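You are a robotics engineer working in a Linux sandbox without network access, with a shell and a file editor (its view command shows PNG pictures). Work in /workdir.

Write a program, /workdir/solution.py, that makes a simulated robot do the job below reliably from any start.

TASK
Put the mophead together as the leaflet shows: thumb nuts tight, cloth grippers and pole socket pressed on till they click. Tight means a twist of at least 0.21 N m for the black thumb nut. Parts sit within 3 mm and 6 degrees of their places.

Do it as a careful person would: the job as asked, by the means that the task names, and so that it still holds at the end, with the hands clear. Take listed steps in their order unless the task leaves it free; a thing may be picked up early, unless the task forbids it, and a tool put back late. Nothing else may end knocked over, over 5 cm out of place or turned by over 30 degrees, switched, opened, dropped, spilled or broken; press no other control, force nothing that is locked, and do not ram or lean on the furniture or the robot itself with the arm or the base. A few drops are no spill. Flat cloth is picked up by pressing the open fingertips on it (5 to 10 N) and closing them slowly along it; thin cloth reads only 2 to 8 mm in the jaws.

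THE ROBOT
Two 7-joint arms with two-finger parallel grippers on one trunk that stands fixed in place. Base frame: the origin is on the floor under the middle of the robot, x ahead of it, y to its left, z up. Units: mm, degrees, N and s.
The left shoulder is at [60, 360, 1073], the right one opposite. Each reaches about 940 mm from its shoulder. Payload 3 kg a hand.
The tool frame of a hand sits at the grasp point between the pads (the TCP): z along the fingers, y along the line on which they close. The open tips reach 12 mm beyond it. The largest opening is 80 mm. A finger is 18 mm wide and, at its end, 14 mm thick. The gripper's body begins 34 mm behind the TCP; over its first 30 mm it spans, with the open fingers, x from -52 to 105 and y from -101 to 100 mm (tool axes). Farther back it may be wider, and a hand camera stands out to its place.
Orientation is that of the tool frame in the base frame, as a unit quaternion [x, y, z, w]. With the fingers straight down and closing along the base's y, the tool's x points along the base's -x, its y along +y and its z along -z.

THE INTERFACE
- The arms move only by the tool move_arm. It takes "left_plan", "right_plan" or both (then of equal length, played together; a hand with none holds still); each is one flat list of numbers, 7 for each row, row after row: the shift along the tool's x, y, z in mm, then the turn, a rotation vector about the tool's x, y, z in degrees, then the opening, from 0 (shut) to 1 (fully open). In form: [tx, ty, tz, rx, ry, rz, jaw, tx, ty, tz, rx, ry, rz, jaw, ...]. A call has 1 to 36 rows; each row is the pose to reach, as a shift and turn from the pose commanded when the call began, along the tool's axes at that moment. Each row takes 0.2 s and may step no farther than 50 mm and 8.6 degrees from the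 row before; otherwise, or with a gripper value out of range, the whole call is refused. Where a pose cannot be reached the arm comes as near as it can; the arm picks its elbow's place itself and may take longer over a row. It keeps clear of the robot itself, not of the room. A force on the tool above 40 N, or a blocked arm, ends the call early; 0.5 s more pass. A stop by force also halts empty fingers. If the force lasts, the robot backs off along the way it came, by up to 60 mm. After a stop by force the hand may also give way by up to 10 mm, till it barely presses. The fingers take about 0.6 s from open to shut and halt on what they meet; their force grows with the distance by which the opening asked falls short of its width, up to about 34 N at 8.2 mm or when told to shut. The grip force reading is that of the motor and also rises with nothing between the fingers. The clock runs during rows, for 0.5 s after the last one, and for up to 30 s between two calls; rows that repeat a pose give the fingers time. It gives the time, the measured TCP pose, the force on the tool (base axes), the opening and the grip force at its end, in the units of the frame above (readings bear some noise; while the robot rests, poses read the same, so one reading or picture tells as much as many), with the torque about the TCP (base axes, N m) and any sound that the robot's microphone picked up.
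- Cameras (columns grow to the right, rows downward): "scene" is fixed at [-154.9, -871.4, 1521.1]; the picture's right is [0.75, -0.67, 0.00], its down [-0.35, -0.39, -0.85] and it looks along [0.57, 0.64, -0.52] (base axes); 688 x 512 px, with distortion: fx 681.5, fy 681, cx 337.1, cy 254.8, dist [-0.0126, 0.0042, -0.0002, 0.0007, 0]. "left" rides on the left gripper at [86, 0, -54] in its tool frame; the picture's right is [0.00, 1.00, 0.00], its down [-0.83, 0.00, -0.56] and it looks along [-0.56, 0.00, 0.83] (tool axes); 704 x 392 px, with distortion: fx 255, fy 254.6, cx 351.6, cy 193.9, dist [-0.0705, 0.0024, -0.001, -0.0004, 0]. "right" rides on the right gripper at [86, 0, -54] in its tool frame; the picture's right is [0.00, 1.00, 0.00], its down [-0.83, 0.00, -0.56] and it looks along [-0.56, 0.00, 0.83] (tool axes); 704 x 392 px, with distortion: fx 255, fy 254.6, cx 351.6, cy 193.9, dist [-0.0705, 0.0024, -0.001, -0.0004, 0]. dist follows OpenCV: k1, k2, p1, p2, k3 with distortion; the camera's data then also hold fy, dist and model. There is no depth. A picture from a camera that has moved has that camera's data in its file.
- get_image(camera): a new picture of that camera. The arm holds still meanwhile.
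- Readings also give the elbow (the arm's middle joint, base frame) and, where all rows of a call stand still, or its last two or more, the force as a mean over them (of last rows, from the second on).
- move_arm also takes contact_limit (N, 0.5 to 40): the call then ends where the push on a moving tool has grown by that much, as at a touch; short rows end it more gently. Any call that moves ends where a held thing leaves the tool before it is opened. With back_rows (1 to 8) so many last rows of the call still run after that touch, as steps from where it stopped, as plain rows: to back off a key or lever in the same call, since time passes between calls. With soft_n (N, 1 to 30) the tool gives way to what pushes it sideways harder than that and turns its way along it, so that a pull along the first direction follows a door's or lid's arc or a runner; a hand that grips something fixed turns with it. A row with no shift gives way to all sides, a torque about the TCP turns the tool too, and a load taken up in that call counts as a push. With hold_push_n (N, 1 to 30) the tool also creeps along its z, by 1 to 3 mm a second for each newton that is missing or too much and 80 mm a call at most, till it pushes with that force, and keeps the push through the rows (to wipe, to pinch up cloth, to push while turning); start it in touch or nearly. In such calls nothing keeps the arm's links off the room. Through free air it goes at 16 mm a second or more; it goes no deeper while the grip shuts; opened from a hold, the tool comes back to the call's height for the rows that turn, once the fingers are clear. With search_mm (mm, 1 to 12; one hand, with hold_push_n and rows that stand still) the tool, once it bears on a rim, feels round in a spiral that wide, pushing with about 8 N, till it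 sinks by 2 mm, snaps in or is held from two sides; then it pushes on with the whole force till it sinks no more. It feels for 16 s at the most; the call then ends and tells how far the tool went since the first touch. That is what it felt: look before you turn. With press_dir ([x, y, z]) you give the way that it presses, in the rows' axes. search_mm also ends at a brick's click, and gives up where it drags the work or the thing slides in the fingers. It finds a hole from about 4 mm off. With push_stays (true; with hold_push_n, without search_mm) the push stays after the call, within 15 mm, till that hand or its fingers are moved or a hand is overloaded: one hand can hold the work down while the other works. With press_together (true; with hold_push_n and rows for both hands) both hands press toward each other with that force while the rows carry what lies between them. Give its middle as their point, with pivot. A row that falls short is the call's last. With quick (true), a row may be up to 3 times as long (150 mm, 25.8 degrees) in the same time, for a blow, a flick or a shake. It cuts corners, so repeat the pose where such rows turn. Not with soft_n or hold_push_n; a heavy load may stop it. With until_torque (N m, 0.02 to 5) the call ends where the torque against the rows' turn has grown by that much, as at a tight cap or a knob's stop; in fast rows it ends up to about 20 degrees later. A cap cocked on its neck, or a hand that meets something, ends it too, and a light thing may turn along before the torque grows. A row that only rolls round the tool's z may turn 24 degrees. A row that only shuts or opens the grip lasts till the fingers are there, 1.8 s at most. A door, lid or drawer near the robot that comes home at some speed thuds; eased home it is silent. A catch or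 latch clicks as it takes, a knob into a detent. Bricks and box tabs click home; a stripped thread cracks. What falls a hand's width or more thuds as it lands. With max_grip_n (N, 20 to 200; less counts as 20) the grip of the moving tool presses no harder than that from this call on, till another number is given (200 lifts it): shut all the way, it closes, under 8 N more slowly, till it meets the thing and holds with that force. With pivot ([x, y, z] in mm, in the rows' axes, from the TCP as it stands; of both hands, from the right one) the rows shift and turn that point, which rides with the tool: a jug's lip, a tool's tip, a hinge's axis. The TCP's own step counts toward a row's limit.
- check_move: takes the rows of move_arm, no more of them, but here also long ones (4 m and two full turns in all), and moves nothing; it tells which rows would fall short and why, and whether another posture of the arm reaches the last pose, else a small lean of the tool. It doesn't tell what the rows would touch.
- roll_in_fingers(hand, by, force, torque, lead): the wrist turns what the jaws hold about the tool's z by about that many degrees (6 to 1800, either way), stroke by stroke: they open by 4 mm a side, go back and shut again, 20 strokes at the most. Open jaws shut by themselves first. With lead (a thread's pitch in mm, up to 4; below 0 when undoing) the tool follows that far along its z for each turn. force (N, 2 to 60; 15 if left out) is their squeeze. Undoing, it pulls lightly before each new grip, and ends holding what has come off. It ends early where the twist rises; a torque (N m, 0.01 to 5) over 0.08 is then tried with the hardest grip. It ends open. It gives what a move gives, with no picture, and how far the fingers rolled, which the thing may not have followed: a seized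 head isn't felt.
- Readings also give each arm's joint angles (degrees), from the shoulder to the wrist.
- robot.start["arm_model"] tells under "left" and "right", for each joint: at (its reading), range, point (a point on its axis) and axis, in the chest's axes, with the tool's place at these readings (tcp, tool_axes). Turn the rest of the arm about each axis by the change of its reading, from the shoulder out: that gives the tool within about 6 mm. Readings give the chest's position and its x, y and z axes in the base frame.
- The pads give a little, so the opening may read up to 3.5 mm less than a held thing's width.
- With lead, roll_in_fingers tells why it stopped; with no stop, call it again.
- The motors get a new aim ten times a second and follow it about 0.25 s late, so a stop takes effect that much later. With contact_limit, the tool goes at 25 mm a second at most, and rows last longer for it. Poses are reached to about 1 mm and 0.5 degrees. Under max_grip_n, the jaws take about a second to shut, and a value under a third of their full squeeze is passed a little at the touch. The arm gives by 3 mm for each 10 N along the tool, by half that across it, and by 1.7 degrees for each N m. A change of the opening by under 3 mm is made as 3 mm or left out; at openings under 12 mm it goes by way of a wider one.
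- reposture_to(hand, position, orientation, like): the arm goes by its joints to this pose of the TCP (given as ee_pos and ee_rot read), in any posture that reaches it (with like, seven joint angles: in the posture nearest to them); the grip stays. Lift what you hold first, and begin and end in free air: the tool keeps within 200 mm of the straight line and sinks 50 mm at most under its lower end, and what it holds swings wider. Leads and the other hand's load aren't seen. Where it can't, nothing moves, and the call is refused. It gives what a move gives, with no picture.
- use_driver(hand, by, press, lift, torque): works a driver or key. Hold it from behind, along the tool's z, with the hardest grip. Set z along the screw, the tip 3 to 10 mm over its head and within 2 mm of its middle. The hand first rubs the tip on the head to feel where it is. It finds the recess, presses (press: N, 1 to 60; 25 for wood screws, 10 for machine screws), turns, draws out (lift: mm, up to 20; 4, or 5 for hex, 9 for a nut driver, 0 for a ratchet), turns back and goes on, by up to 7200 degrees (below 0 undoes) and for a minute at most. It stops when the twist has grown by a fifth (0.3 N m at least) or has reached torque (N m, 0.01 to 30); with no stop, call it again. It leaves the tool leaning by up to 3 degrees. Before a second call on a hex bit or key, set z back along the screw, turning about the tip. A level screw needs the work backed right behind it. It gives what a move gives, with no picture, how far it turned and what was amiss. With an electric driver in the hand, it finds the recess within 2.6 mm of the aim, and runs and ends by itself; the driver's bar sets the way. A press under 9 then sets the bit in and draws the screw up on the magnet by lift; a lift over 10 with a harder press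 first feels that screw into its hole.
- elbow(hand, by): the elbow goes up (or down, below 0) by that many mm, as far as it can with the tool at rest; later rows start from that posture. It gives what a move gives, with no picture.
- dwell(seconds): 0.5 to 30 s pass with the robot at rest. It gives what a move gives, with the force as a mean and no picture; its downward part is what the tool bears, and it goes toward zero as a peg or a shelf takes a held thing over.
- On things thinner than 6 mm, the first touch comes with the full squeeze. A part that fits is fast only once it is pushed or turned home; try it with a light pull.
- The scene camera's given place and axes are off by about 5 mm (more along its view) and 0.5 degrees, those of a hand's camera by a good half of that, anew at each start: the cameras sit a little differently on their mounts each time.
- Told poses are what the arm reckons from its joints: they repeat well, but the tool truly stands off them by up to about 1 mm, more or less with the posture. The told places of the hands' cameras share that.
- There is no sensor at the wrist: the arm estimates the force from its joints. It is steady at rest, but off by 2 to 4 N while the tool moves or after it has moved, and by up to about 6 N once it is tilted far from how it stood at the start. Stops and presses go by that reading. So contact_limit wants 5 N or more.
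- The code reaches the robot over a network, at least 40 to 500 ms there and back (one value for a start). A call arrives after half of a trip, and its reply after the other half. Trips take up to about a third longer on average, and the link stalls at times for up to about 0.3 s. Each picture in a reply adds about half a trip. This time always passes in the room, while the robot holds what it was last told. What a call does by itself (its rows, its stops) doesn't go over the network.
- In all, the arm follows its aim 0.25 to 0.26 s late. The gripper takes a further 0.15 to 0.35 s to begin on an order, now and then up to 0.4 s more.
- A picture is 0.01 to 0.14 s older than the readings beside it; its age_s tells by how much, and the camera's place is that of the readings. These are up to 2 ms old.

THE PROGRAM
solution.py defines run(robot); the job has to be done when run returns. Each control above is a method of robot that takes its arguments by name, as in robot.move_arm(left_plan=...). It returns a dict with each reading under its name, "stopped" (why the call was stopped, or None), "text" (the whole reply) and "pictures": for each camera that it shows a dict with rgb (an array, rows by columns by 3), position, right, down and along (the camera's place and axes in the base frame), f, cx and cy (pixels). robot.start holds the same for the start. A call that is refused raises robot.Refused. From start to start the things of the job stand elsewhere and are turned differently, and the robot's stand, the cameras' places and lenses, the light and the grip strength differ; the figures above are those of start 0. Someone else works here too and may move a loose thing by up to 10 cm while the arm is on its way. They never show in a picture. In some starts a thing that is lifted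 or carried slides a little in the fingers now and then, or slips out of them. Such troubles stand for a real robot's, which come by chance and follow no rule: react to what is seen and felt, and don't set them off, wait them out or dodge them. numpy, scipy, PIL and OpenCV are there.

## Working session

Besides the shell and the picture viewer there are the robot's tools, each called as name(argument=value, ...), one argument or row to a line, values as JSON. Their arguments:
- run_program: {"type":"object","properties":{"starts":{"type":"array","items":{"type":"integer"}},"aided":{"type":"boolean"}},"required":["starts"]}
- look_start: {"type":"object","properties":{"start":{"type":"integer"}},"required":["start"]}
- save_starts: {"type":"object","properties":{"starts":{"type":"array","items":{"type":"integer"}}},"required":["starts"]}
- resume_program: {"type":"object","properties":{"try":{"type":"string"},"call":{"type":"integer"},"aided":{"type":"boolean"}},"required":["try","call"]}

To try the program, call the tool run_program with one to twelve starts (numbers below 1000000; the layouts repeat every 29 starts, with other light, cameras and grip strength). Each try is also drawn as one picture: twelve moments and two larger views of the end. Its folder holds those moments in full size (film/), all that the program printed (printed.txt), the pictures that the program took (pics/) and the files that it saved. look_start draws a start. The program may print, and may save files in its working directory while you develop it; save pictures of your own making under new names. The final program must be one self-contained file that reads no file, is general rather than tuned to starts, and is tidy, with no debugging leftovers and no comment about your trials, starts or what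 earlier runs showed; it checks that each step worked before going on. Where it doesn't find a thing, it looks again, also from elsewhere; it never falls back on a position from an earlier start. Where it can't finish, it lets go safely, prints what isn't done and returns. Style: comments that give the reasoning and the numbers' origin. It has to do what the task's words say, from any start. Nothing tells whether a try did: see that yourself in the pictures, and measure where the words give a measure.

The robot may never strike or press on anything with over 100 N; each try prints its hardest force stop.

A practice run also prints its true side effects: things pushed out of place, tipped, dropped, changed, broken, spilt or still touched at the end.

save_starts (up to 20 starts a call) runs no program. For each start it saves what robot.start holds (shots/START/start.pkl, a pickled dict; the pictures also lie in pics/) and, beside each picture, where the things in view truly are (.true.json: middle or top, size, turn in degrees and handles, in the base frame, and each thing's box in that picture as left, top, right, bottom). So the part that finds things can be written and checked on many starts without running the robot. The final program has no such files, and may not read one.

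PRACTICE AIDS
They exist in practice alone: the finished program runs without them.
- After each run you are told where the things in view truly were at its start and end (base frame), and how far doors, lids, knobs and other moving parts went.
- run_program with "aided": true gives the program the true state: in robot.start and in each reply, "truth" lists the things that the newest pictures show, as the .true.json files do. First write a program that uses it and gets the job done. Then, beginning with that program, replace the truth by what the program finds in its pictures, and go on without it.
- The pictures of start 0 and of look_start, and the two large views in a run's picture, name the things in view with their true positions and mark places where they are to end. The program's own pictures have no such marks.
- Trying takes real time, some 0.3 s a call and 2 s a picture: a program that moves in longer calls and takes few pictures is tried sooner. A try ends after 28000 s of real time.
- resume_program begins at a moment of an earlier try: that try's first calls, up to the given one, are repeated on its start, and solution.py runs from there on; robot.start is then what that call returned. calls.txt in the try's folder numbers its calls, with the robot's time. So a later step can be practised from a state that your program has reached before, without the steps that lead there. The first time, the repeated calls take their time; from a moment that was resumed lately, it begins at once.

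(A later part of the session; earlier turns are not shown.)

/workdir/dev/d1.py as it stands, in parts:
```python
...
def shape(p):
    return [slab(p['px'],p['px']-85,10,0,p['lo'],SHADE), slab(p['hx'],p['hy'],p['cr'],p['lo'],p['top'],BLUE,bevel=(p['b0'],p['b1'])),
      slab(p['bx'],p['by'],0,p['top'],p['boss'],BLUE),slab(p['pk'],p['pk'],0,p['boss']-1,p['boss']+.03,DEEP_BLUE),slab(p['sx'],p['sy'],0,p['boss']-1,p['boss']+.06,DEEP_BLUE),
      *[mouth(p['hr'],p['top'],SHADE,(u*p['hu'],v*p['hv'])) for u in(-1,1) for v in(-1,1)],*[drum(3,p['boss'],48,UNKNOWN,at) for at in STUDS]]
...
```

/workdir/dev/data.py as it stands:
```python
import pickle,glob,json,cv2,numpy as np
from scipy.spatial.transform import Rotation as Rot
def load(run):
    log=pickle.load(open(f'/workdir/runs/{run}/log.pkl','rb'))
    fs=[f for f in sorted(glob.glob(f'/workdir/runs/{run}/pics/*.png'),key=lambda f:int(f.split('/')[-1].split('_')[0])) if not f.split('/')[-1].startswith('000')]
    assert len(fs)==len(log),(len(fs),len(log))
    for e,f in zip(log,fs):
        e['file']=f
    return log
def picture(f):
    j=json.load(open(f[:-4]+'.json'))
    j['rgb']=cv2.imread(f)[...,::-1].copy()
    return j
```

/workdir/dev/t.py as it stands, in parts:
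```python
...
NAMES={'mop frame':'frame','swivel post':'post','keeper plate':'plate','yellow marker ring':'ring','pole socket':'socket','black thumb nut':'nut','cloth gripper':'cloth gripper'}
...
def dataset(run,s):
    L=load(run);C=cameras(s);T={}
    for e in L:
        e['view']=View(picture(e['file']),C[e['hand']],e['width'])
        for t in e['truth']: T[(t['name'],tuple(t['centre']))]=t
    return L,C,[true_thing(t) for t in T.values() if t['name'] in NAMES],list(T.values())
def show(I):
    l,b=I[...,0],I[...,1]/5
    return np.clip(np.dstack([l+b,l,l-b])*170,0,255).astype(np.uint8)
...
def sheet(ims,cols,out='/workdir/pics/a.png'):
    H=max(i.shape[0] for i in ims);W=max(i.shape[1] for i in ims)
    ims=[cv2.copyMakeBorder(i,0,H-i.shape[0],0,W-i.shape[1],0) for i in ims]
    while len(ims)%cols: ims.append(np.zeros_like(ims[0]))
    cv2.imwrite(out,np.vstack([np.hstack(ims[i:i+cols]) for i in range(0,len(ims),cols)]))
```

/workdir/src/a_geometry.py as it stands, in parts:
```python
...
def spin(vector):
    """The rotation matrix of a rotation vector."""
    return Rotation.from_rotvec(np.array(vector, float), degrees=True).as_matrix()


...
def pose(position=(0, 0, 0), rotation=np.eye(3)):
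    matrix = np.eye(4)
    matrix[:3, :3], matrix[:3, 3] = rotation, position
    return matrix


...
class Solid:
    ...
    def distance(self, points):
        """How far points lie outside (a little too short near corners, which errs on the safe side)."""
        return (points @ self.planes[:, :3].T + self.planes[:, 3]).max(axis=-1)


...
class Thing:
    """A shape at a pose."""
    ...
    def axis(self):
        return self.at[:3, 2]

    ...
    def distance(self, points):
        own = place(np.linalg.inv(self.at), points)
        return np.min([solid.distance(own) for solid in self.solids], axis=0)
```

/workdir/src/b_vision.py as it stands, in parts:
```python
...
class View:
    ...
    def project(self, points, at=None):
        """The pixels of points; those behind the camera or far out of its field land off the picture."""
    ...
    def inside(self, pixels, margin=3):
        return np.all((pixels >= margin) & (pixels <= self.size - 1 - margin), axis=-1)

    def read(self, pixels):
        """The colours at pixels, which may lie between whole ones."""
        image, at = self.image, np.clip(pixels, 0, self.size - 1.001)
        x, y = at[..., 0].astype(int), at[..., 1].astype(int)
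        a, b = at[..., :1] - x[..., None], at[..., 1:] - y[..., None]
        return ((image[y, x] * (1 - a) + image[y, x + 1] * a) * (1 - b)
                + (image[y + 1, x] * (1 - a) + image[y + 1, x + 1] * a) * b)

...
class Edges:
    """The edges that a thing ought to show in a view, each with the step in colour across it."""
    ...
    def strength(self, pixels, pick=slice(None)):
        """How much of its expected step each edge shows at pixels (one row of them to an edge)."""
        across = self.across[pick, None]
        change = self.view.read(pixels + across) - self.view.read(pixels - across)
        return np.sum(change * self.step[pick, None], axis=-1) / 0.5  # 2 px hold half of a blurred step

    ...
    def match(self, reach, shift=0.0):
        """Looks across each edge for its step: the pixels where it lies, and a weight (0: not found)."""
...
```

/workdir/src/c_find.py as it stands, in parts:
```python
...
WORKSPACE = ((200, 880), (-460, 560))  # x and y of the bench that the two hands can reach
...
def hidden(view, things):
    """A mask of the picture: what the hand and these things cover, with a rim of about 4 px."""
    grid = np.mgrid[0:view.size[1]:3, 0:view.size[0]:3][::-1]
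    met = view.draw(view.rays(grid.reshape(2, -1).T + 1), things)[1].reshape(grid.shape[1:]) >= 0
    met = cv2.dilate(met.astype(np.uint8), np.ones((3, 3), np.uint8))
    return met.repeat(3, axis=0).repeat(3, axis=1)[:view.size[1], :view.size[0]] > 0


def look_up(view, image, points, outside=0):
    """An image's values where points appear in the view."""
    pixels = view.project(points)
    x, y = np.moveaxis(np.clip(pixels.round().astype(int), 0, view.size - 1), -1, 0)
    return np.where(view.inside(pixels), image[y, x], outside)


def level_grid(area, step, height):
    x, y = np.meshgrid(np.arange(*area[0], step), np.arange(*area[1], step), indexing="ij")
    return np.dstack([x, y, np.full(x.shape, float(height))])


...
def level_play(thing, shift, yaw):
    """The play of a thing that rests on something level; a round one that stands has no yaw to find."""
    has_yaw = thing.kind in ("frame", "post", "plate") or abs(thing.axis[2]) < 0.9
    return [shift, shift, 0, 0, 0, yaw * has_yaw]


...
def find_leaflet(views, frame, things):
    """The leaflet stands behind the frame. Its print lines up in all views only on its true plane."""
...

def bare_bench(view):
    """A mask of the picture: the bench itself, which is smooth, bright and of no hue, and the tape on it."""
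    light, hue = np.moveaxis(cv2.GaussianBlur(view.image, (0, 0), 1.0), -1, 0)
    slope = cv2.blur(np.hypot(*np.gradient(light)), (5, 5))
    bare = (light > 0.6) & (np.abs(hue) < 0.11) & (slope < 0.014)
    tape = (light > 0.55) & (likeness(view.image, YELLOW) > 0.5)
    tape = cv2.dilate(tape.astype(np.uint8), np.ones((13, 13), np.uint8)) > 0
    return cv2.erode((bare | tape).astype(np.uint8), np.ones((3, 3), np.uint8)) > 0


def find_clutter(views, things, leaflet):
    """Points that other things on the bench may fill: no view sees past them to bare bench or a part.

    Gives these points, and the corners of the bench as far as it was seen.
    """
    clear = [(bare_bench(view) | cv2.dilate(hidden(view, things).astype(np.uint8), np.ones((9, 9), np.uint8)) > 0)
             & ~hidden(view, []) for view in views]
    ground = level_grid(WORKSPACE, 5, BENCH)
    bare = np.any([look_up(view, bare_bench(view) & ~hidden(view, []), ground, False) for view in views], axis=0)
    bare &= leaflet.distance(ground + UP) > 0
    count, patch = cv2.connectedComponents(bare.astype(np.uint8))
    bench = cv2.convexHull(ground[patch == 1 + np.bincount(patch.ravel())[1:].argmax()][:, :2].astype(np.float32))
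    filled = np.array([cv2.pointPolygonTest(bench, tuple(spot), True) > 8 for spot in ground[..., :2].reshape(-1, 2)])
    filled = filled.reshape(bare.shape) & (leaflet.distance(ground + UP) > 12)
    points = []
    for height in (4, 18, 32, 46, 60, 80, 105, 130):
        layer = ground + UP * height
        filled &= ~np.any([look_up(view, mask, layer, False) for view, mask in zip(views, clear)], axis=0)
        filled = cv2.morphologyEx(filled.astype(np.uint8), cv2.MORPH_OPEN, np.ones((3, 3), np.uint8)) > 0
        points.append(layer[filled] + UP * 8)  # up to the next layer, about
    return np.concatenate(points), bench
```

```bash
cd /workdir && for r in 005 006 007 009 012 014; do echo "=== $r"; sed -n '/^def run/,$p' runs/${r}_start0/solution.py | head -60; done; cut -c1-250 runs/006_start0/printed.txt | sed 's/err \[[^]]*\] \[[^]]*\]//' | tail -22;  cut -c1-250 runs/007_start0/printed.txt | sed 's/err \[[^]]*\] \[[^]]*\]//' | tail -30
```

```text
=== 005
def run(robot):
    b=Bot(robot)
    print(robot.check_move(left_plan=[0,0,100,0,0,0,1, -500,-600,100,0,0,0,1]))
    h='left'
    b.go(h,[480,190,800],down())
    for k in range(3): b.go(h,hold=1)
    for k in range(4): b.go(h,b.cmd[h][0]+[.3,0,0],hold=1)
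    for k in range(4): b.go(h,b.cmd[h][0]+[0,-.3,0],hold=1)
    b.go(h,[480,180,765],down())
    b.go(h,[480,180,740],step=3,contact_limit=6,tag='touch open')
    b.go(h,[480,180,765],jaw=0,hold=4)
    b.pic(h)
    b.go(h,[480,180,740],step=3,contact_limit=6,tag='touch shut')
    b.go(h,[480,180,820],jaw=.6)
    G=np.array([459,93,0.])
    b.go(h,G+[0,0,810]); b.pic(h)
    b.go(h,G+[0,0,761],step=20); b.fine(h,G+[0,0,761]); b.pic(h)
    b.go(h,jaw=0,tag='grip'); b.pic(h)
    b.go(h,G+[0,0,820]); b.tr(h,'cloth gripper')
    a=np.radians(-92.24);u=np.array([np.cos(a),np.sin(a),0]);v=np.array([-u[1],u[0],0])
    H=np.array([602.94,-53.13,0])-103*u-26*v
    b.go(h,H+[0,0,820]); b.pic(h)
    b.go(h,H+[0,0,780]); b.fine(h,H+[0,0,780]);b.tr(h,'cloth gripper')
    b.go(h,b.cmd[h][0]+[0,0,-16],step=2,contact_limit=6,tag='touch');b.tr(h,'cloth gripper')
    b.go(h,hold=8,hold_push_n=15,tag='push15');b.tr(h,'cloth gripper')
    b.go(h,hold=8,hold_push_n=28,tag='push28');b.tr(h,'cloth gripper')
    b.go(h,jaw=.55,tag='open')
    b.go(h,H+[0,0,820]); b.tr(h,'cloth gripper','mop frame')
=== 006
def run(robot):
    b=Bot(robot)
    h='left'
    b.go('right',[450,-450,1000])
    for G,i,j in [([459,93],1,1),([404,112],1,-1),([567,191],-1,1),([506,253],-1,-1)]:
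        G=np.array(G+[0.])
        b.go(h,G+Z(830),down(),jaw=.6)
        c,u,v=frame(b,h)
        b.go(h,G+Z(759.5),step=20,hold=1)
        b.go(h,jaw=0,tag='grip')
        b.go(h,G+Z(830))
        H=c+103*i*u+26*j*v
        b.go(h,H+Z(830))
        b.go(h,H+Z(777),step=20,hold=1);get(b,h,'cloth gripper',H)
        if i==1:
            b.go(h,H+Z(764),step=2,contact_limit=6,tag='touch')
            b.go(h,hold=8,hold_push_n=28,tag='push28')
        else:
            b.go(h,hold=2,hold_push_n=28,search_mm=3,tag='search')
        get(b,h,'cloth gripper',H)
        b.go(h,hold=2,tag='rest')
        b.go(h,jaw=.55,tag='open')
        b.go(h,H+Z(830)); b.go(h,hold=2); b.cmd[h]=b.pose(h)
    P=np.array([662,137,0.])
    b.go(h,P+Z(850),down(-41),jaw=.5)
    b.go(h,P+Z(788),step=20,hold=1);b.pic(h)
    b.go(h,jaw=0,tag='grip');b.pic(h)
    b.go(h,P+Z(850))
    c,u,v=frame(b,h)
    b.go(h,c+Z(850),down(-2.24));get(b,h,'swivel post')
    b.go(h,c+Z(820),step=20,hold=1);get(b,h,'swivel post')
    b.go(h,c+Z(798),step=3,contact_limit=6,tag='touch');get(b,h,'swivel post')
    b.go(h,hold=2,hold_push_n=10,search_mm=3,tag='search');get(b,h,'swivel post')
    b.go(h,jaw=.5,tag='open')
    b.go(h,c+Z(870)); b.go(h,hold=2); b.cmd[h]=b.pose(h);get(b,h,'swivel post')
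=== 007
def run(robot):
    b=Bot(robot)
    b.go('left',[450,450,1000],down(),jaw=1)
    h='right'
    K=np.array([465,-43,0.])
    b.go(h,K+Z(850),down(87),jaw=.75);b.pic(h)
    b.go(h,K+Z(765),step=20,hold=1);b.pic(h)
    b.go(h,jaw=0,tag='grip');b.pic(h)
    b.go(h,K+Z(850))
    c,y=get(b,h,'mop frame');c=c+[0,0.3,0]
    b.go(h,c+Z(850),down(89.3));get(b,h,'keeper plate')
    b.go(h,c+Z(828),step=20,hold=1);get(b,h,'keeper plate')
    b.go(h,c+Z(805),step=3,contact_limit=6,tag='touch');get(b,h,'keeper plate')
    b.go(h,c+Z(774),step=3,contact_limit=6,tag='touch');k,_=get(b,h,'keeper plate')
    if b.pose(h)[0][2]>785:
        b.go(h,hold=2,hold_push_n=8,search_mm=3,tag='search');get(b,h,'keeper plate')
    b.go(h,jaw=.7,tag='open')
    b.go(h,b.cmd[h][0]+Z(80),hold=2); b.cmd[h]=b.pose(h);get(b,h,'keeper plate')
    N=np.array([399,-200,0.])
    b.go(h,N+Z(850),down(0),jaw=.55)
    b.go(h,N+Z(754),step=20,hold=1);b.pic(h)
    b.go(h,jaw=0,tag='grip');b.pic(h)
    b.go(h,N+Z(850))
    c,y=get(b,h,'mop frame');a=np.radians(y);u=np.array([np.cos(a),np.sin(a),0])
    S=c+48*u
    b.go(h,S+Z(850));get(b,h,'black thumb nut',S)
    b.go(h,S+Z(812),step=20,hold=1);get(b,h,'black thumb nut',S)
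    b.go(h,S+Z(790),step=2,contact_limit=6,tag='touch');get(b,h,'black thumb nut',S)
=== 009
def run(robot):
    b=Bot(robot)
    b.go('left',[450,450,1000],down(),jaw=1)
    h='right'
    K=np.array([465,-43,0.])
    b.go(h,K+Z(850),down(87),jaw=.75);b.pic(h)
    b.go(h,K+Z(765),step=20,hold=1);b.pic(h)
    b.go(h,jaw=0,tag='grip');b.pic(h)
    b.go(h,K+Z(850))
    c,y=get(b,h,'mop frame');c=c+[0,0.3,0]
    b.go(h,c+Z(850),down(89.3));get(b,h,'keeper plate')
    b.go(h,c+Z(828),step=20,hold=1);get(b,h,'keeper plate')
    b.go(h,c+Z(805),step=3,contact_limit=6,tag='touch');get(b,h,'keeper plate')
    b.go(h,c+Z(774),step=3,contact_limit=6,tag='touch');k,_=get(b,h,'keeper plate')
    if b.pose(h)[0][2]>785:
        b.go(h,hold=2,hold_push_n=8,search_mm=3,tag='search');get(b,h,'keeper plate')
    b.go(h,jaw=.7,tag='open')
    b.go(h,b.cmd[h][0]+Z(80),hold=2); b.cmd[h]=b.pose(h);get(b,h,'keeper plate')
    N=np.array([399,-200,0.])
    b.go(h,N+Z(850),down(0),jaw=.55)
    b.go(h,N+Z(754),step=20,hold=1);b.pic(h)
    b.go(h,jaw=0,tag='grip');b.pic(h)
    b.go(h,N+Z(850))
    c,y=get(b,h,'mop frame');a=np.radians(y);u=np.array([np.cos(a),np.sin(a),0])
    S=c+48*u
    b.go(h,S+Z(850));get(b,h,'black thumb nut',S)
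    b.go(h,S+Z(812),step=20,hold=1);get(b,h,'black thumb nut',S)
    b.go(h,S+Z(790),step=2,contact_limit=6,tag='touch');get(b,h,'black thumb nut',S)
    for i in range(5):
        b.last=robot.roll_in_fingers(hand=h,by=360,lead=1.5,torque=0.3)
        b.show(h,'roll');get(b,h,'black thumb nut',S);get(b,h,'mop frame')
        print(b.last['right_joint angles'])
=== 012
def run(robot):
    b=Bot(robot)
    h='right'; b.jaw[h]=.5
    b.go(h,b.cmd[h][0]+Z(70),hold=2); b.cmd[h]=b.pose(h)
    b.go('left',b.cmd['left'][0]+Z(80),hold=2); b.cmd['left']=b.pose('left')
    b.go('left',[450,450,1000],down(),jaw=1)
    G=np.array([687,-255,0.])
    b.go(h,G+Z(850),down(),jaw=.6)
    b.go(h,G+Z(754),step=20,hold=1);b.pic(h)
    b.go(h,jaw=0,tag='grip');b.pic(h)
    b.go(h,G+Z(850))
    c,y=get(b,h,'swivel post')
    b.go(h,c+Z(850),down(90));b.pic(h)
    b.go(h,c+Z(830),hold=1);get(b,h,'yellow marker ring')
    b.go(h,c+Z(788),step=3,contact_limit=6,tag='touch');get(b,h,'yellow marker ring')
    b.go(h,jaw=.5,tag='open')
    b.go(h,b.cmd[h][0]+Z(80),hold=2); b.cmd[h]=b.pose(h);get(b,h,'yellow marker ring')
    b.go(h,[480,-250,900],down(),jaw=.6)
    for F in [(450,-110),(450,140),(550,0),(660,-90),(660,60)]:
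        for psi in (0,30,60,90,120):
            out=[]
            for pitch in (-90,-75):
                y=psi-180
                path=[([480,-250,900],down(y/2)),([480,-250,900],down(y,pitch/3))]+[([(480+F[0])/2,(-250+F[1])/2,920],down(y,pitch*2/3)),([*F,900],down(y,pitch)),([*F,850],down(y,pitch))]
                out.append(check(b,h,path)[:150])
            print(F,psi,out)
=== 014
def run(robot):
    b=Bot(robot)
    h='right'; b.jaw[h]=0
    b.go('left',[560,170,880],down(-100,0));b.pic('left')
    c,y=get(b,'left','swivel post')
    s,y=get(b,h,'pole socket')
    p=b.pose(h)[0]
    R=down(-90,-90)
    b.go(h,p+c-s+Z(-12),R,hold=1);b.tr(h,'pole socket','swivel post')
    p=b.cmd[h][0]
    b.go(h,p+Z(-32),step=2,contact_limit=6,tag='touch');b.tr(h,'pole socket','swivel post');b.pic('left')
    b.go(h,hold=3,hold_push_n=28,press_dir=[-1,0,0],search_mm=2,tag='push');b.tr(h,'pole socket','swivel post');b.pic('left')
    print(b.last['text'])
    b.go(h,hold=8,hold_push_n=30,press_dir=[-1,0,0],tag='push');b.tr(h,'pole socket','swivel post');b.pic('left')
    b.go(h,jaw=.6,hold=1)
    b.go(h,b.cmd[h][0]+[0,-40,30],hold=1);b.tr(h,'pole socket','swivel post');b.pic('left')
      cloth gripper [581.0, 48.0, 756.0] -97.0 0 [748.0, 764.0]
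rest t 78.8 [581.1  48.1 767.6]  F [-2.1, 0.3, -2.8] M [0.14, -0.23, 0.01] w 28.6 34.4 []
open t 80.0 [581.4  47.8 768. ]  F [-2.3, 0.6, -0.4] M [-0.06, -0.22, -0.03] w 43.5 0.1 []
 t 81.1 [582.6  47.8 830.8]  F [1.1, 1.2, -1.2] M [-0.01, 0.24, -0.25] w 43.5 0.1 []
 t 82.3 [582.2  47.8 830.6]  F [0.8, 1.5, -1.0] M [-0.03, 0.16, -0.15] w 43.5 0.2 []
 t 84.2 [662.2 136.8 849.3]  F [-0.9, -0.9, -1.8] M [0.14, -0.17, -0.08] w 39.6 0.0 []
 t 85.8 [662.3 136.6 787.8]  F [-0.6, 0.8, -0.2] M [-0.11, 0.09, 0.01] w 39.6 0.0 []
grip t 87.3 [662.3 136.7 787.9]  F [-0.5, 0.7, -0.2] M [-0.09, 0.07, 0.01] w 18.0 34.4 []
 t 88.7 [662.1 136.7 850. ]  F [1.4, -0.3, -3.1] M [0.07, 0.13, -0.22] w 18.0 33.9 []
      mop frame [604.0, -56.0, 764.0] -92.0 0 [740.0, 788.0]
 t 90.5 [604.6 -55.5 850.1]  F [1.7, 2.1, 0.0] M [-0.25, 0.17, -0.01] w 18.0 33.7 []
      swivel post [602.0, -57.0, 831.0] -92.0 0 [803.0, 859.0]
 t 92.0 [604.7 -55.9 820.9]  F [0.3, 0.6, 0.3] M [-0.04, 0.02, -0.11] w 18.0 33.9 []
      swivel post [603.0, -57.0, 801.0] -92.0 0 [773.0, 829.0]
touch t 93.9 [605.5 -55.7 815.4]  F [0.9, -1.6, -0.3] M [0.04, -0.02, -0.2] w 18.0 34.2 ["stopped in row 5 (left hand): the force on the tool changed by as much as was asked; the commanded pose now lies on the 
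      swivel post [604.0, -57.0, 796.0] -92.0 0 [767.0, 824.0]
search t 112.3 [602.1 -55.6 801.5]  F [-0.2, -3.8, 5.0] M [-0.01, 0.21, -0.15] w 18.0 34.4 ['the left tool went since the first touch: [-2.3, 0.9, -1.1]']
      swivel post [600.0, -56.0, 783.0] -90.0 0 [755.0, 811.0]
open t 114.2 [602.  -55.7 801.5]  F [0.2, 0.2, -3.1] M [0.03, 0.1, -0.09] w 40.0 0.0 []
 t 115.3 [605.  -51.6 865.1]  F [-0.1, -0.8, -0.5] M [0.08, -0.05, -0.01] w 40.0 0.1 []
 t 116.6 [604.8 -51.8 864.9]  F [-0.1, -0.6, -0.4] M [0.05, -0.03, -0.04] w 40.0 0.0 []
      swivel post [600.0, -56.0, 783.0] -90.0 0 [755.0, 811.0]
 t 120.1 [ 449.   449.6 1001.5]  F [1.1, -0.2, -1.4] M [-0.13, 0.15, -0.17] w 80.1 0.1 []
 t 123.7 [466.5 -44.  850.4]  F [0.3, 0.7, 0.1] M [-0.15, -0.07, -0.04] w 60.0 0.1 []
 t 126.5 [465.8 -42.5 766. ]  F [0.6, 1.4, 0.2] M [-0.35, 0.05, -0.04] w 60.0 0.0 []
grip t 128.5 [465.7 -42.7 765.8]  F [0.6, 1.4, 0.3] M [-0.34, 0.07, -0.04] w 41.1 34.1 []
 t 129.8 [464.8 -43.4 850.4]  F [-0.5, -0.9, -1.2] M [-0.13, -0.05, -0.05] w 41.1 34.1 []
      mop frame [600.0, -57.0, 764.0] -91.0 0 [740.0, 788.0]
 t 131.5 [601.1 -56.9 850.8]  F [1.3, -0.3, -1.2] M [-0.18, 0.07, 0.04] w 41.1 33.9 []
      keeper plate [601.0, -58.0, 841.0] -91.0 0 [837.0, 845.0]
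 t 133.0 [600.7 -57.1 828. ]  F [0.1, 0.8, -1.5] M [-0.25, -0.07, 0.03] w 41.1 34.1 []
      keeper plate [601.0, -58.0, 819.0] -91.0 0 [814.0, 823.0]
touch t 135.5 [600.4 -56.5 805.3]  F [0.6, 0.1, -1.8] M [-0.21, 0.09, 0.11] w 41.1 33.7 []
      keeper plate [601.0, -58.0, 796.0] -91.0 0 [791.0, 800.0]
touch t 138.4 [600.4 -56.9 782.6]  F [0.7, 0.1, -0.8] M [-0.14, 0.02, 0.03] w 41.1 34.4 ["stopped in row 10 (right hand): the force on the tool changed by as much as was asked; the commanded pose now lies on th
      keeper plate [601.0, -58.0, 773.0] -91.0 0 [769.0, 777.0]
open t 139.7 [600.5 -56.9 782.6]  F [0.6, 0.3, -0.4] M [-0.17, 0.01, 0.04] w 56.1 0.1 []
 t 141.2 [600.3 -57.1 862.9]  F [0.7, 0.7, 1.2] M [-0.3, 0.0, -0.07] w 56.1 0.2 []
      keeper plate [601.0, -58.0, 773.0] -91.0 0 [769.0, 777.0]
 t 144.4 [ 399.6 -200.7  849. ]  F [1.7, 0.1, 0.4] M [-0.06, 0.23, -0.08] w 44.0 0.0 []
 t 146.3 [ 399.3 -200.3  752.8]  F [2.5, -1.1, -0.4] M [-0.07, 0.22, 0.03] w 44.0 0.1 []
grip t 148.3 [ 399.3 -200.3  752.8]  F [2.7, -1.2, -0.4] M [-0.09, 0.24, 0.04] w 26.5 34.3 []
 t 149.9 [ 399.5 -200.6  849.6]  F [1.2, 0.0, -0.9] M [-0.05, 0.14, -0.09] w 26.5 34.1 []
      mop frame [600.0, -57.0, 764.0] -91.0 0 [740.0, 788.0]
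 t 151.9 [ 599.8 -104.8  849.8]  F [0.2, 1.5, 0.3] M [-0.27, -0.03, -0.11] w 26.5 34.1 []
      black thumb nut [599.0, -105.0, 841.0] 46.0 0 [835.0, 847.0]
 t 153.4 [ 599.3 -105.4  811.4]  F [-0.2, 1.7, 0.0] M [-0.33, -0.17, 0.09] w 26.5 33.8 []
      black thumb nut [599.0, -105.0, 803.0] 46.0 0 [796.0, 809.0]
touch t 156.0 [ 599.6 -104.7  798. ]  F [2.1, 2.3, -1.3] M [-0.4, 0.1, -0.01] w 26.5 34.2 ["stopped in row 9 (right hand): the force on the tool changed by as much as was asked; the commanded pose now lies on t
      black thumb nut [599.0, -105.0, 789.0] 46.0 0 [783.0, 795.0]
```

```bash
cd /workdir && python - <<'EOF'
import re
s=open('src/c_find.py').read()
i=s.index('def bare_bench(view):')
s=s[:i]+'''def bare_bench(view):
    """A mask of the picture: the bench itself, which is smooth, bright and of no hue, and the tape on it."""
    light, hue = np.moveaxis(cv2.GaussianBlur(view.image, (0, 0), 1.0), -1, 0)
    slope = cv2.blur(np.hypot(*np.gradient(light)), (3, 3))
    bare = (light > 0.6) & (np.abs(hue) < 0.11) & (slope < 0.016)
    tape = (light > 0.62) & (hue < -0.6)
    return bare | (cv2.dilate(tape.astype(np.uint8), np.ones((9, 9), np.uint8)) > 0)


def find_clutter(views, things, leaflet):
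    """Points that other things on the bench fill: the views do not see past them to the bare bench.

    Gives these points, and the corners of the bench as far as it was seen.
    """
    # Each pixel votes: -1 for empty, 1 for filled, 0 where the hand or a known thing is in the way.
    ballots = [np.where(hidden(view, things), 0, np.where(bare_bench(view), -1, 1)) for view in views]

    def votes(points):
        cast = np.array([look_up(view, ballot, points) for view, ballot in zip(views, ballots)])
        return np.sum(cast > 0, axis=0), np.sum(cast < 0, axis=0)

    ground = level_grid(WORKSPACE, 5, BENCH)
    before_leaflet = leaflet.distance(ground + UP) > 12
    filled, empty = votes(ground)
    _, patch = cv2.connectedComponents(((empty > filled) & before_leaflet).astype(np.uint8))
    bench = cv2.convexHull(ground[patch == 1 + np.bincount(patch.ravel())[1:].argmax()][:, :2].astype(np.float32))
    standing = (inset(bench, ground) > 8) & before_leaflet
    for thing in things:
        standing &= thing.distance(ground + UP * 8) > 12
    points = []
    for height in (4, 16, 28, 40, 52, 66, 82, 100, 120):
        filled, empty = votes(ground + UP * height)
        standing &= (filled >= 2) & (filled > 3 * empty)
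        standing = cv2.morphologyEx(standing.astype(np.uint8), cv2.MORPH_OPEN, np.ones((3, 3), np.uint8)) > 0
        points.append(ground[standing] + UP * (height + 8))  # up to the next layer, about
    return np.concatenate(points), bench


def inset(outline, points):
    """How far points lie inside an outline on the bench."""
    spots = np.reshape(points, (-1, 3))[:, :2]
    return np.reshape([cv2.pointPolygonTest(outline, tuple(spot), True) for spot in spots], np.shape(points)[:-1])
'''
open('src/c_find.py','w').write(s)
EOF
cat > dev/t5.py <<'EOF'
exec(open('/workdir/dev/t.py').read())
ims=[]
for s in map(int,sys.argv[1:]):
    L,C,TT,raw=dataset(f'016_start{s}',s)
    S=[e['view'] for e in L if e['tag']=='survey'];t0=time.time()
    F=[t for t in TT if t.kind=='frame'][0]
    V=[]
    for h in HANDS:
        W=[e['view'] for e in L if e['tag']=='calib' and e['hand']==h];V+=W
        fit(W,F,[],[10,10,0,0,0,5],search=20,calibrate=True)
    leaf,a=find_leaflet(S+V,F,[F])
    t1=time.time();P,bench=find_clutter(S+V,TT,leaf)
    out=[]
    for t in raw:
        if t['name'] in('new filter','scrap tray','vacuum motor unit'):
            q=P[np.linalg.norm(P[:,:2]-t['centre'][:2],axis=1)<(20 if 'fil' in t['name'] else 50)]
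            out.append((t['name'],q[:,2].max() if len(q) else None))
    print(s,round(time.time()-t1,1),len(P),out)
    im=np.full((340,510,3),255,np.uint8)
    def px(p): return (int((560-p[1])/2),int((880-p[0])/2))
    cv2.polylines(im,[np.array([px(p) for p in bench[:,0]])],True,(0,160,0))
    for p in P: cv2.circle(im,px(p),1,cv2.applyColorMap(np.uint8([[(p[2]-740)*1.8]]),cv2.COLORMAP_JET)[0,0].tolist(),-1)
    for t in raw:
        cv2.circle(im,px(t['centre']),7,(0,0,0) if t['name'] in NAMES else (255,0,255))
    ims.append(im)
sheet(ims,3,f'/workdir/pics/a.png')
EOF
OMP_NUM_THREADS=1 python dev/t5.py 1 2 3 4 5 6 7 8 9
```

```text
1 0.9 116 [('new filter', np.float64(764.0)), ('scrap tray', None), ('vacuum motor unit', np.float64(752.0))]
2 0.9 173 [('new filter', np.float64(764.0)), ('scrap tray', np.float64(752.0)), ('vacuum motor unit', None)]
3 0.9 247 [('new filter', np.float64(764.0)), ('scrap tray', np.float64(752.0)), ('vacuum motor unit', np.float64(752.0))]
4 0.8 46 [('new filter', np.float64(764.0)), ('scrap tray', None), ('vacuum motor unit', None)]
5 0.8 1054 [('new filter', np.float64(776.0)), ('vacuum motor unit', np.float64(788.0)), ('scrap tray', np.float64(752.0))]
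6 0.8 1485 [('new filter', np.float64(752.0)), ('vacuum motor unit', np.float64(800.0)), ('scrap tray', np.float64(800.0))]
7 0.8 368 [('new filter', np.float64(776.0)), ('scrap tray', np.float64(752.0)), ('vacuum motor unit', np.float64(764.0))]
8 0.8 244 [('new filter', np.float64(776.0)), ('vacuum motor unit', np.float64(764.0)), ('scrap tray', None)]
9 1.0 209 [('new filter', np.float64(776.0)), ('vacuum motor unit', np.float64(776.0)), ('scrap tray', None)]
```

View /workdir/pics/a.png

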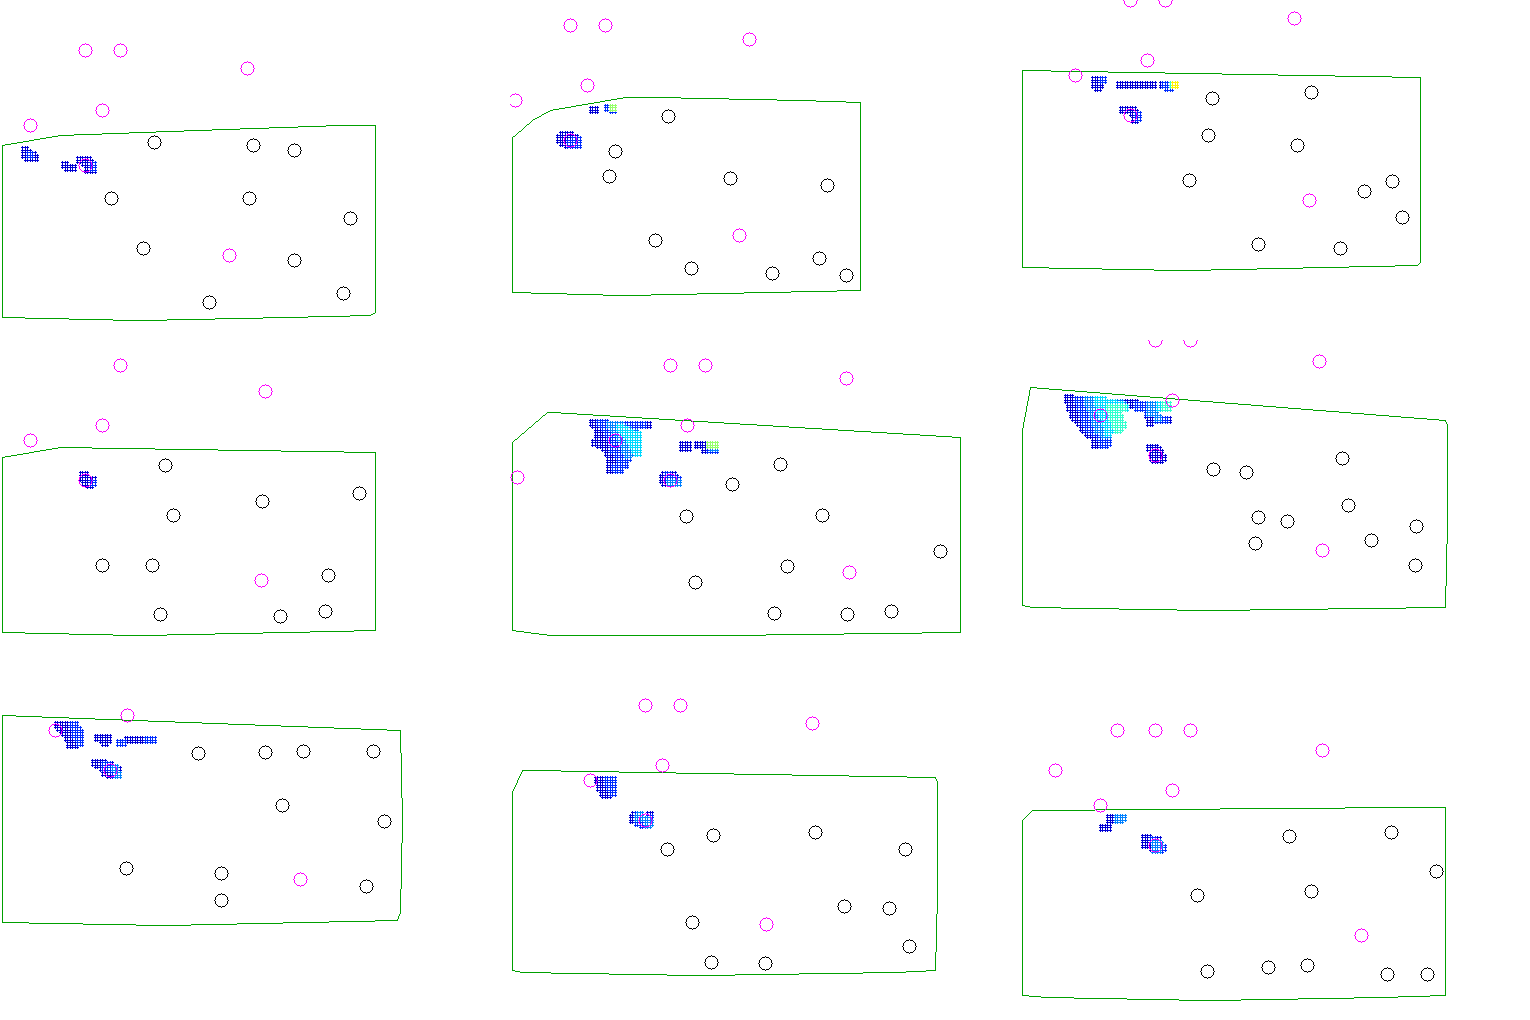

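```bash
cd /workdir && cat > dev/t6.py <<'EOF'
exec(open('/workdir/dev/t.py').read())
ims=[]
for s in (1,4,8):
    L,C,TT,raw=dataset(f'016_start{s}',s)
    S=[e['view'] for e in L if e['tag'] in('survey','calib')]
    F=[t for t in TT if t.kind=='frame'][0]
    for h in HANDS:
        W=[e['view'] for e in L if e['tag']=='calib' and e['hand']==h]
        fit(W,F,[],[10,10,0,0,0,5],search=20,calibrate=True)
    c=[t for t in raw if t['name']=='new filter'][0]['centre']
    n=0
    for v in S:
        p=v.project(np.array([c[:2]+[z] for z in (744,756,768,780,792)]))
        if not v.inside(p,1).any(): continue
        im=show(v.image);m=bare_bench(v);hd=hidden(v,TT)
        im2=im.copy();im2[m]=(0,120,0);im2[hd]=(120,0,120)
        o=[]
        for i in(im,im2):
            i=cv2.copyMakeBorder(i,60,60,60,60,0);q=p[2].astype(int)+60
            i=cv2.resize(i[q[1]-30:q[1]+30,q[0]-30:q[0]+30],None,fx=3,fy=3,interpolation=cv2.INTER_NEAREST)
            for r in p: cv2.circle(i,tuple(((r+60-q+30)*3).astype(int).tolist()),1,(0,0,255),-1)
            o.append(i)
        if n<8: ims.append(np.vstack(o));n+=1
    while len(ims)%8: ims.append(np.zeros_like(ims[0]))
sheet(ims,8)
EOF
OMP_NUM_THREADS=1 python dev/t6.py
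```

```text
(no output)
```

View /workdir/pics/a.png

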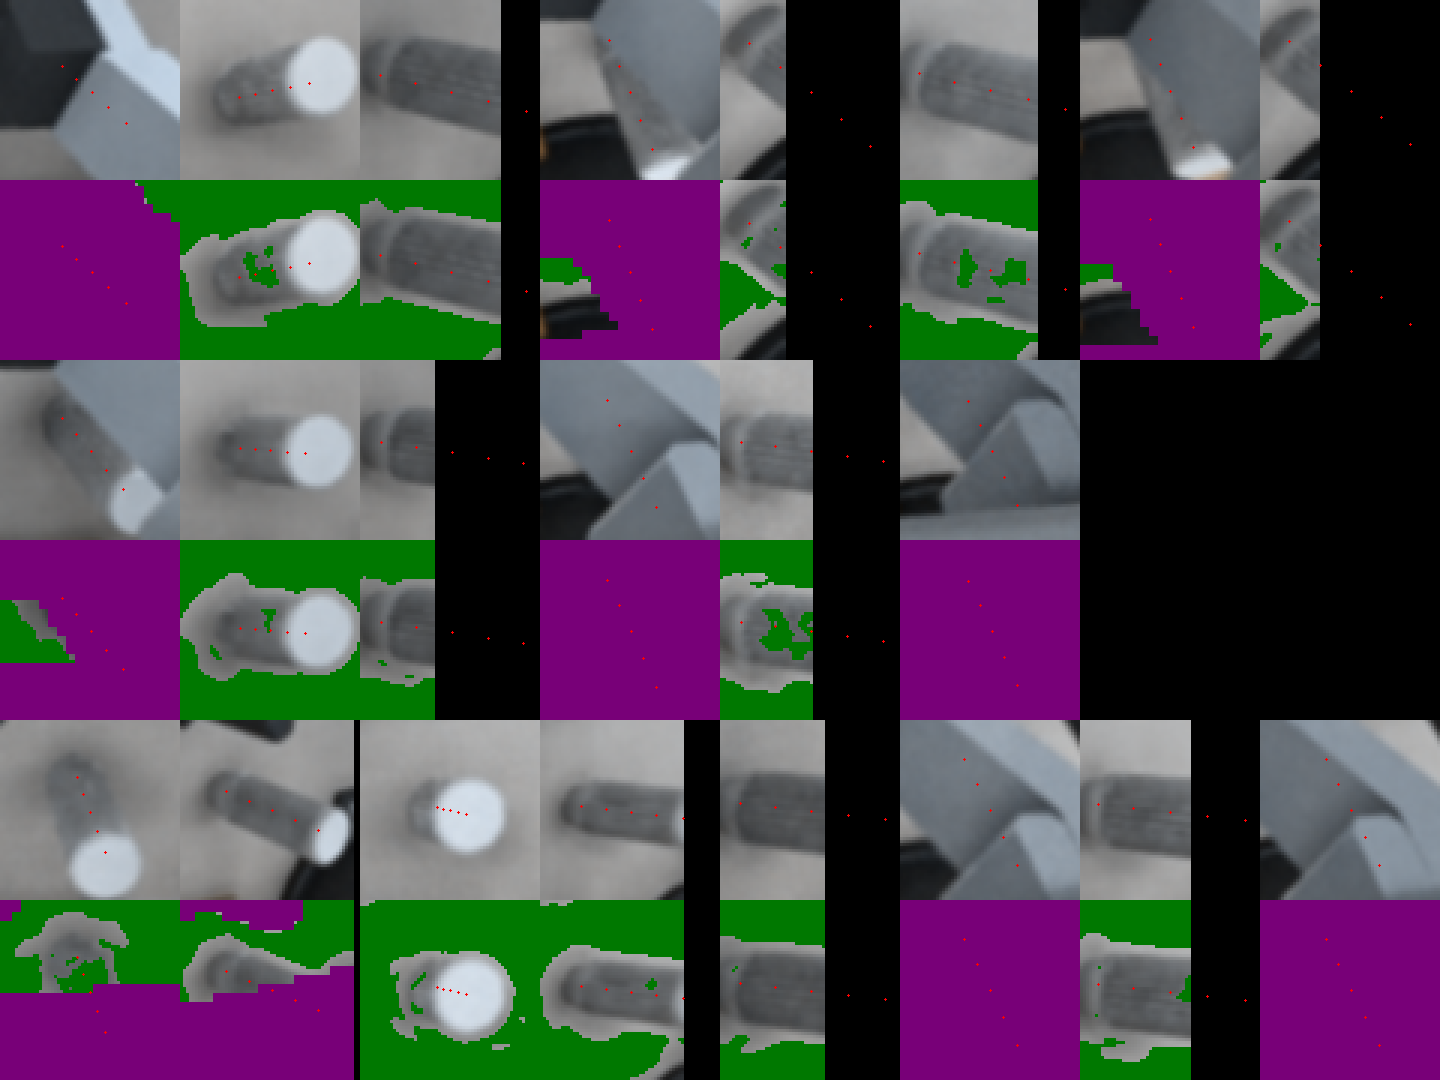

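```bash
cd /workdir && python - <<'EOF'
s=open('src/c_find.py').read()
s=s.replace('''    tape = (light > 0.62) & (hue < -0.6)
    return bare | (cv2.dilate(tape.astype(np.uint8), np.ones((9, 9), np.uint8)) > 0)
''','''    tape = cv2.dilate(((light > 0.62) & (hue < -0.6)).astype(np.uint8), np.ones((11, 11), np.uint8))
    return cv2.morphologyEx(tape | bare, cv2.MORPH_OPEN, np.ones((7, 7), np.uint8)) > 0
''')
s=s.replace('''    bench = cv2.convexHull(ground[patch == 1 + np.bincount(patch.ravel())[1:].argmax()][:, :2].astype(np.float32))
    standing = (inset(bench, ground) > 8) & before_leaflet
''','''    bare = ground[patch == 1 + np.bincount(patch.ravel())[1:].argmax()][:, :2]
    bench = cv2.convexHull(np.r_[bare, bare + (100, 0)].astype(np.float32))  # it goes on under what stands at the back
    standing = (inset(bench, ground) > 8) & before_leaflet & (filled >= 2)
''')
s=s.replace("        standing &= (filled >= 2) & (filled > 3 * empty)\n","        standing &= filled >= 2 * empty\n")
open('src/c_find.py','w').write(s)
EOF
OMP_NUM_THREADS=1 python dev/t5.py 1 2 3 4 5 6 7 8 9
```

```text
1 0.9 2721 [('new filter', np.float64(830.0)), ('scrap tray', None), ('vacuum motor unit', np.float64(868.0))]
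2 0.8 2424 [('new filter', np.float64(830.0)), ('scrap tray', np.float64(868.0)), ('vacuum motor unit', np.float64(868.0))]
3 0.9 2311 [('new filter', np.float64(848.0)), ('scrap tray', np.float64(764.0)), ('vacuum motor unit', np.float64(868.0))]
4 0.8 1130 [('new filter', np.float64(830.0)), ('scrap tray', np.float64(814.0)), ('vacuum motor unit', np.float64(814.0))]
5 0.8 6617 [('new filter', np.float64(868.0)), ('vacuum motor unit', np.float64(868.0)), ('scrap tray', np.float64(764.0))]
6 0.9 6676 [('new filter', np.float64(814.0)), ('vacuum motor unit', np.float64(868.0)), ('scrap tray', np.float64(848.0))]
7 0.9 4534 [('new filter', np.float64(830.0)), ('scrap tray', np.float64(868.0)), ('vacuum motor unit', np.float64(868.0))]
8 0.9 2598 [('new filter', np.float64(868.0)), ('vacuum motor unit', np.float64(868.0)), ('scrap tray', np.float64(814.0))]
9 0.9 3874 [('new filter', np.float64(848.0)), ('vacuum motor unit', np.float64(868.0)), ('scrap tray', None)]
```

View /workdir/pics/a.png

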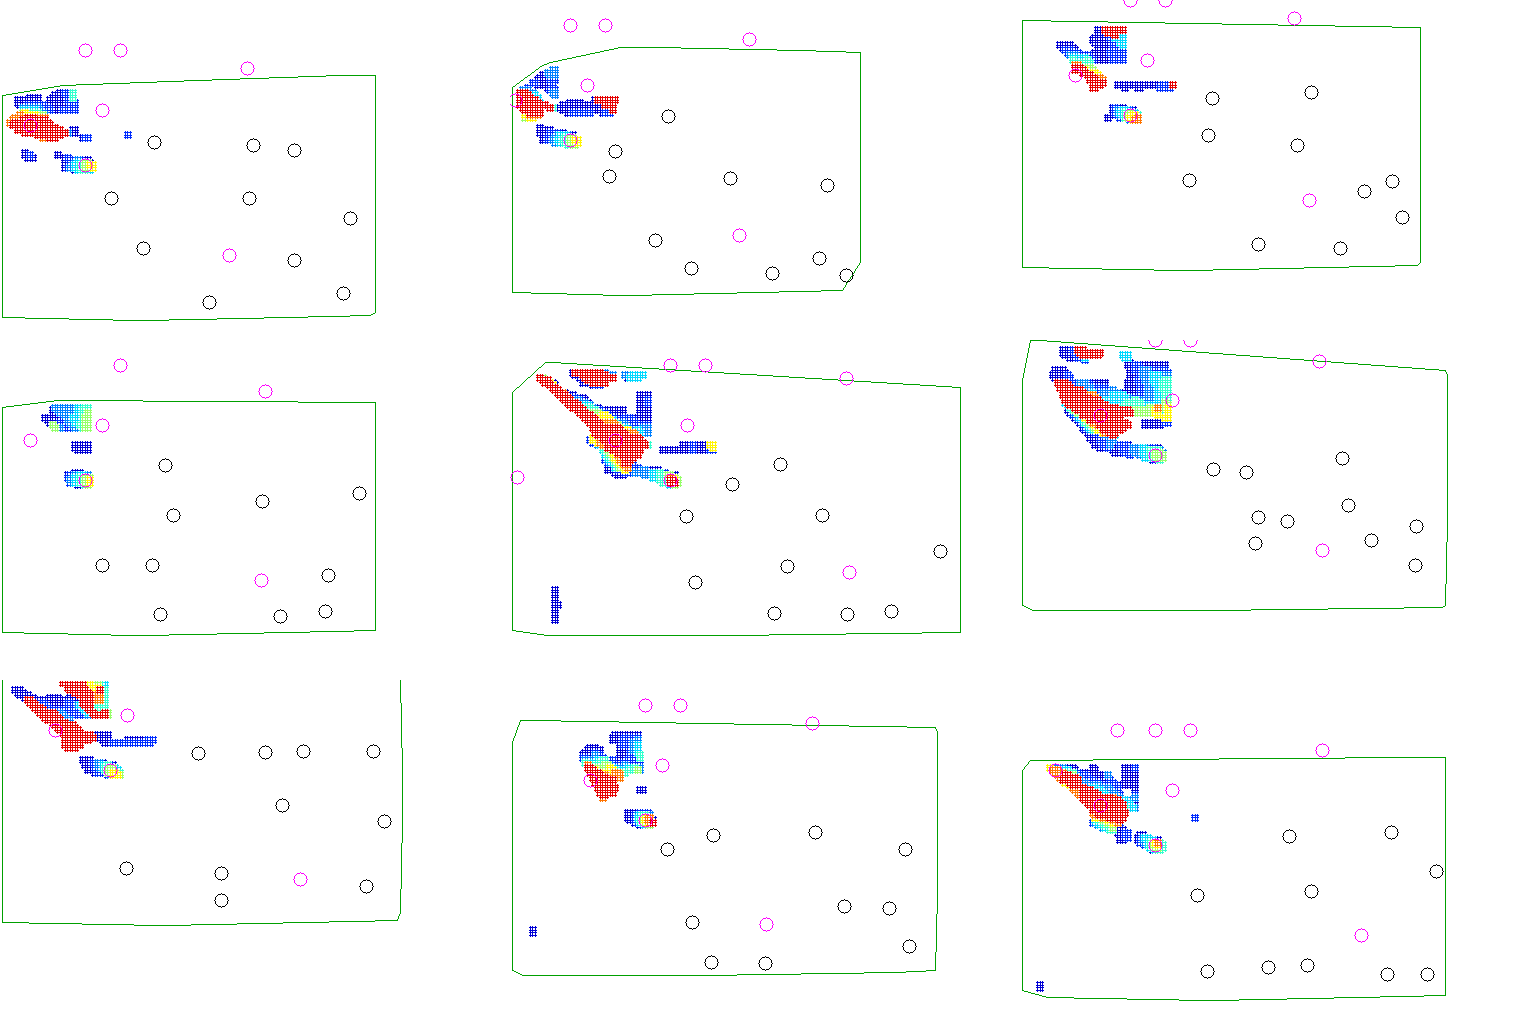

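```bash
cd /workdir && cat > dev/t7.py <<'EOF'
exec(open('/workdir/dev/t.py').read())
ims=[]
for s in range(1,13):
    L,C,TT,raw=dataset(f'016_start{s}',s)
    F=[t for t in TT if t.kind=='frame'][0]
    for h in HANDS:
        W=[e['view'] for e in L if e['tag']=='calib' and e['hand']==h]
        fit(W,F,[],[10,10,0,0,0,5],search=20,calibrate=True)
    e=[e for e in L if e['tag']=='pole socket'][0];v=e['view']
    t=[t for t in TT if t.kind=='socket'][0]
    out=[]
    for flip in (0,180):
        u=Thing('socket',t.at@pose(rotation=spin((flip,0,0))))
        sh,n=fit([v],u,[],level_play(u,5,5),search=6)
        E=Edges(v,u,[]);q,w=E.match(1.0);m=E.owner>0
        out.append((round(float(u.axis@v.tool[:3,0]),1),round(sh,2),int(m.sum()),round(float(E.strength(E.pixels[:,None])[m].mean()),2)))
    print(s,out)
    c=v.project(t.middle).astype(int)
    im=picture(e['file'])['rgb'][...,::-1][c[1]-60:c[1]+80,c[0]-60:c[0]+60][::-1,::-1]
    ims.append(cv2.resize(cv2.convertScaleAbs(np.ascontiguousarray(im),alpha=1.5),None,fx=2,fy=2,interpolation=cv2.INTER_CUBIC))
sheet(ims,6)
EOF
OMP_NUM_THREADS=1 python dev/t7.py
```

```text
1 [(-1.0, 0.8, 54, 0.33), (1.0, 0.89, 64, 0.43)]
2 [(1.0, 0.79, 64, 0.7), (-1.0, 0.81, 55, 0.05)]
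3 [(-1.0, 0.81, 54, 0.31), (1.0, 0.87, 64, 0.47)]
4 [(-1.0, 0.89, 53, 0.51), (1.0, 0.88, 62, 0.53)]
5 [(1.0, 0.83, 65, 0.67), (-1.0, 0.79, 55, 0.11)]
6 [(-1.0, 0.82, 53, 0.34), (1.0, 0.85, 62, 0.54)]
7 [(-1.0, 0.83, 54, 0.44), (1.0, 0.88, 63, 0.55)]
8 [(1.0, 0.95, 62, 0.84), (-1.0, 0.82, 53, 0.18)]
9 [(1.0, 0.76, 64, 0.64), (-1.0, 0.75, 55, 0.17)]
10 [(1.0, 0.01, 64, -0.01), (-1.0, 0.01, 54, -0.0)]
11 [(-1.0, 0.8, 57, 0.26), (1.0, 0.78, 67, 0.48)]
12 [(-1.0, 0.97, 49, 0.68), (1.0, 0.91, 57, 0.46)]
```

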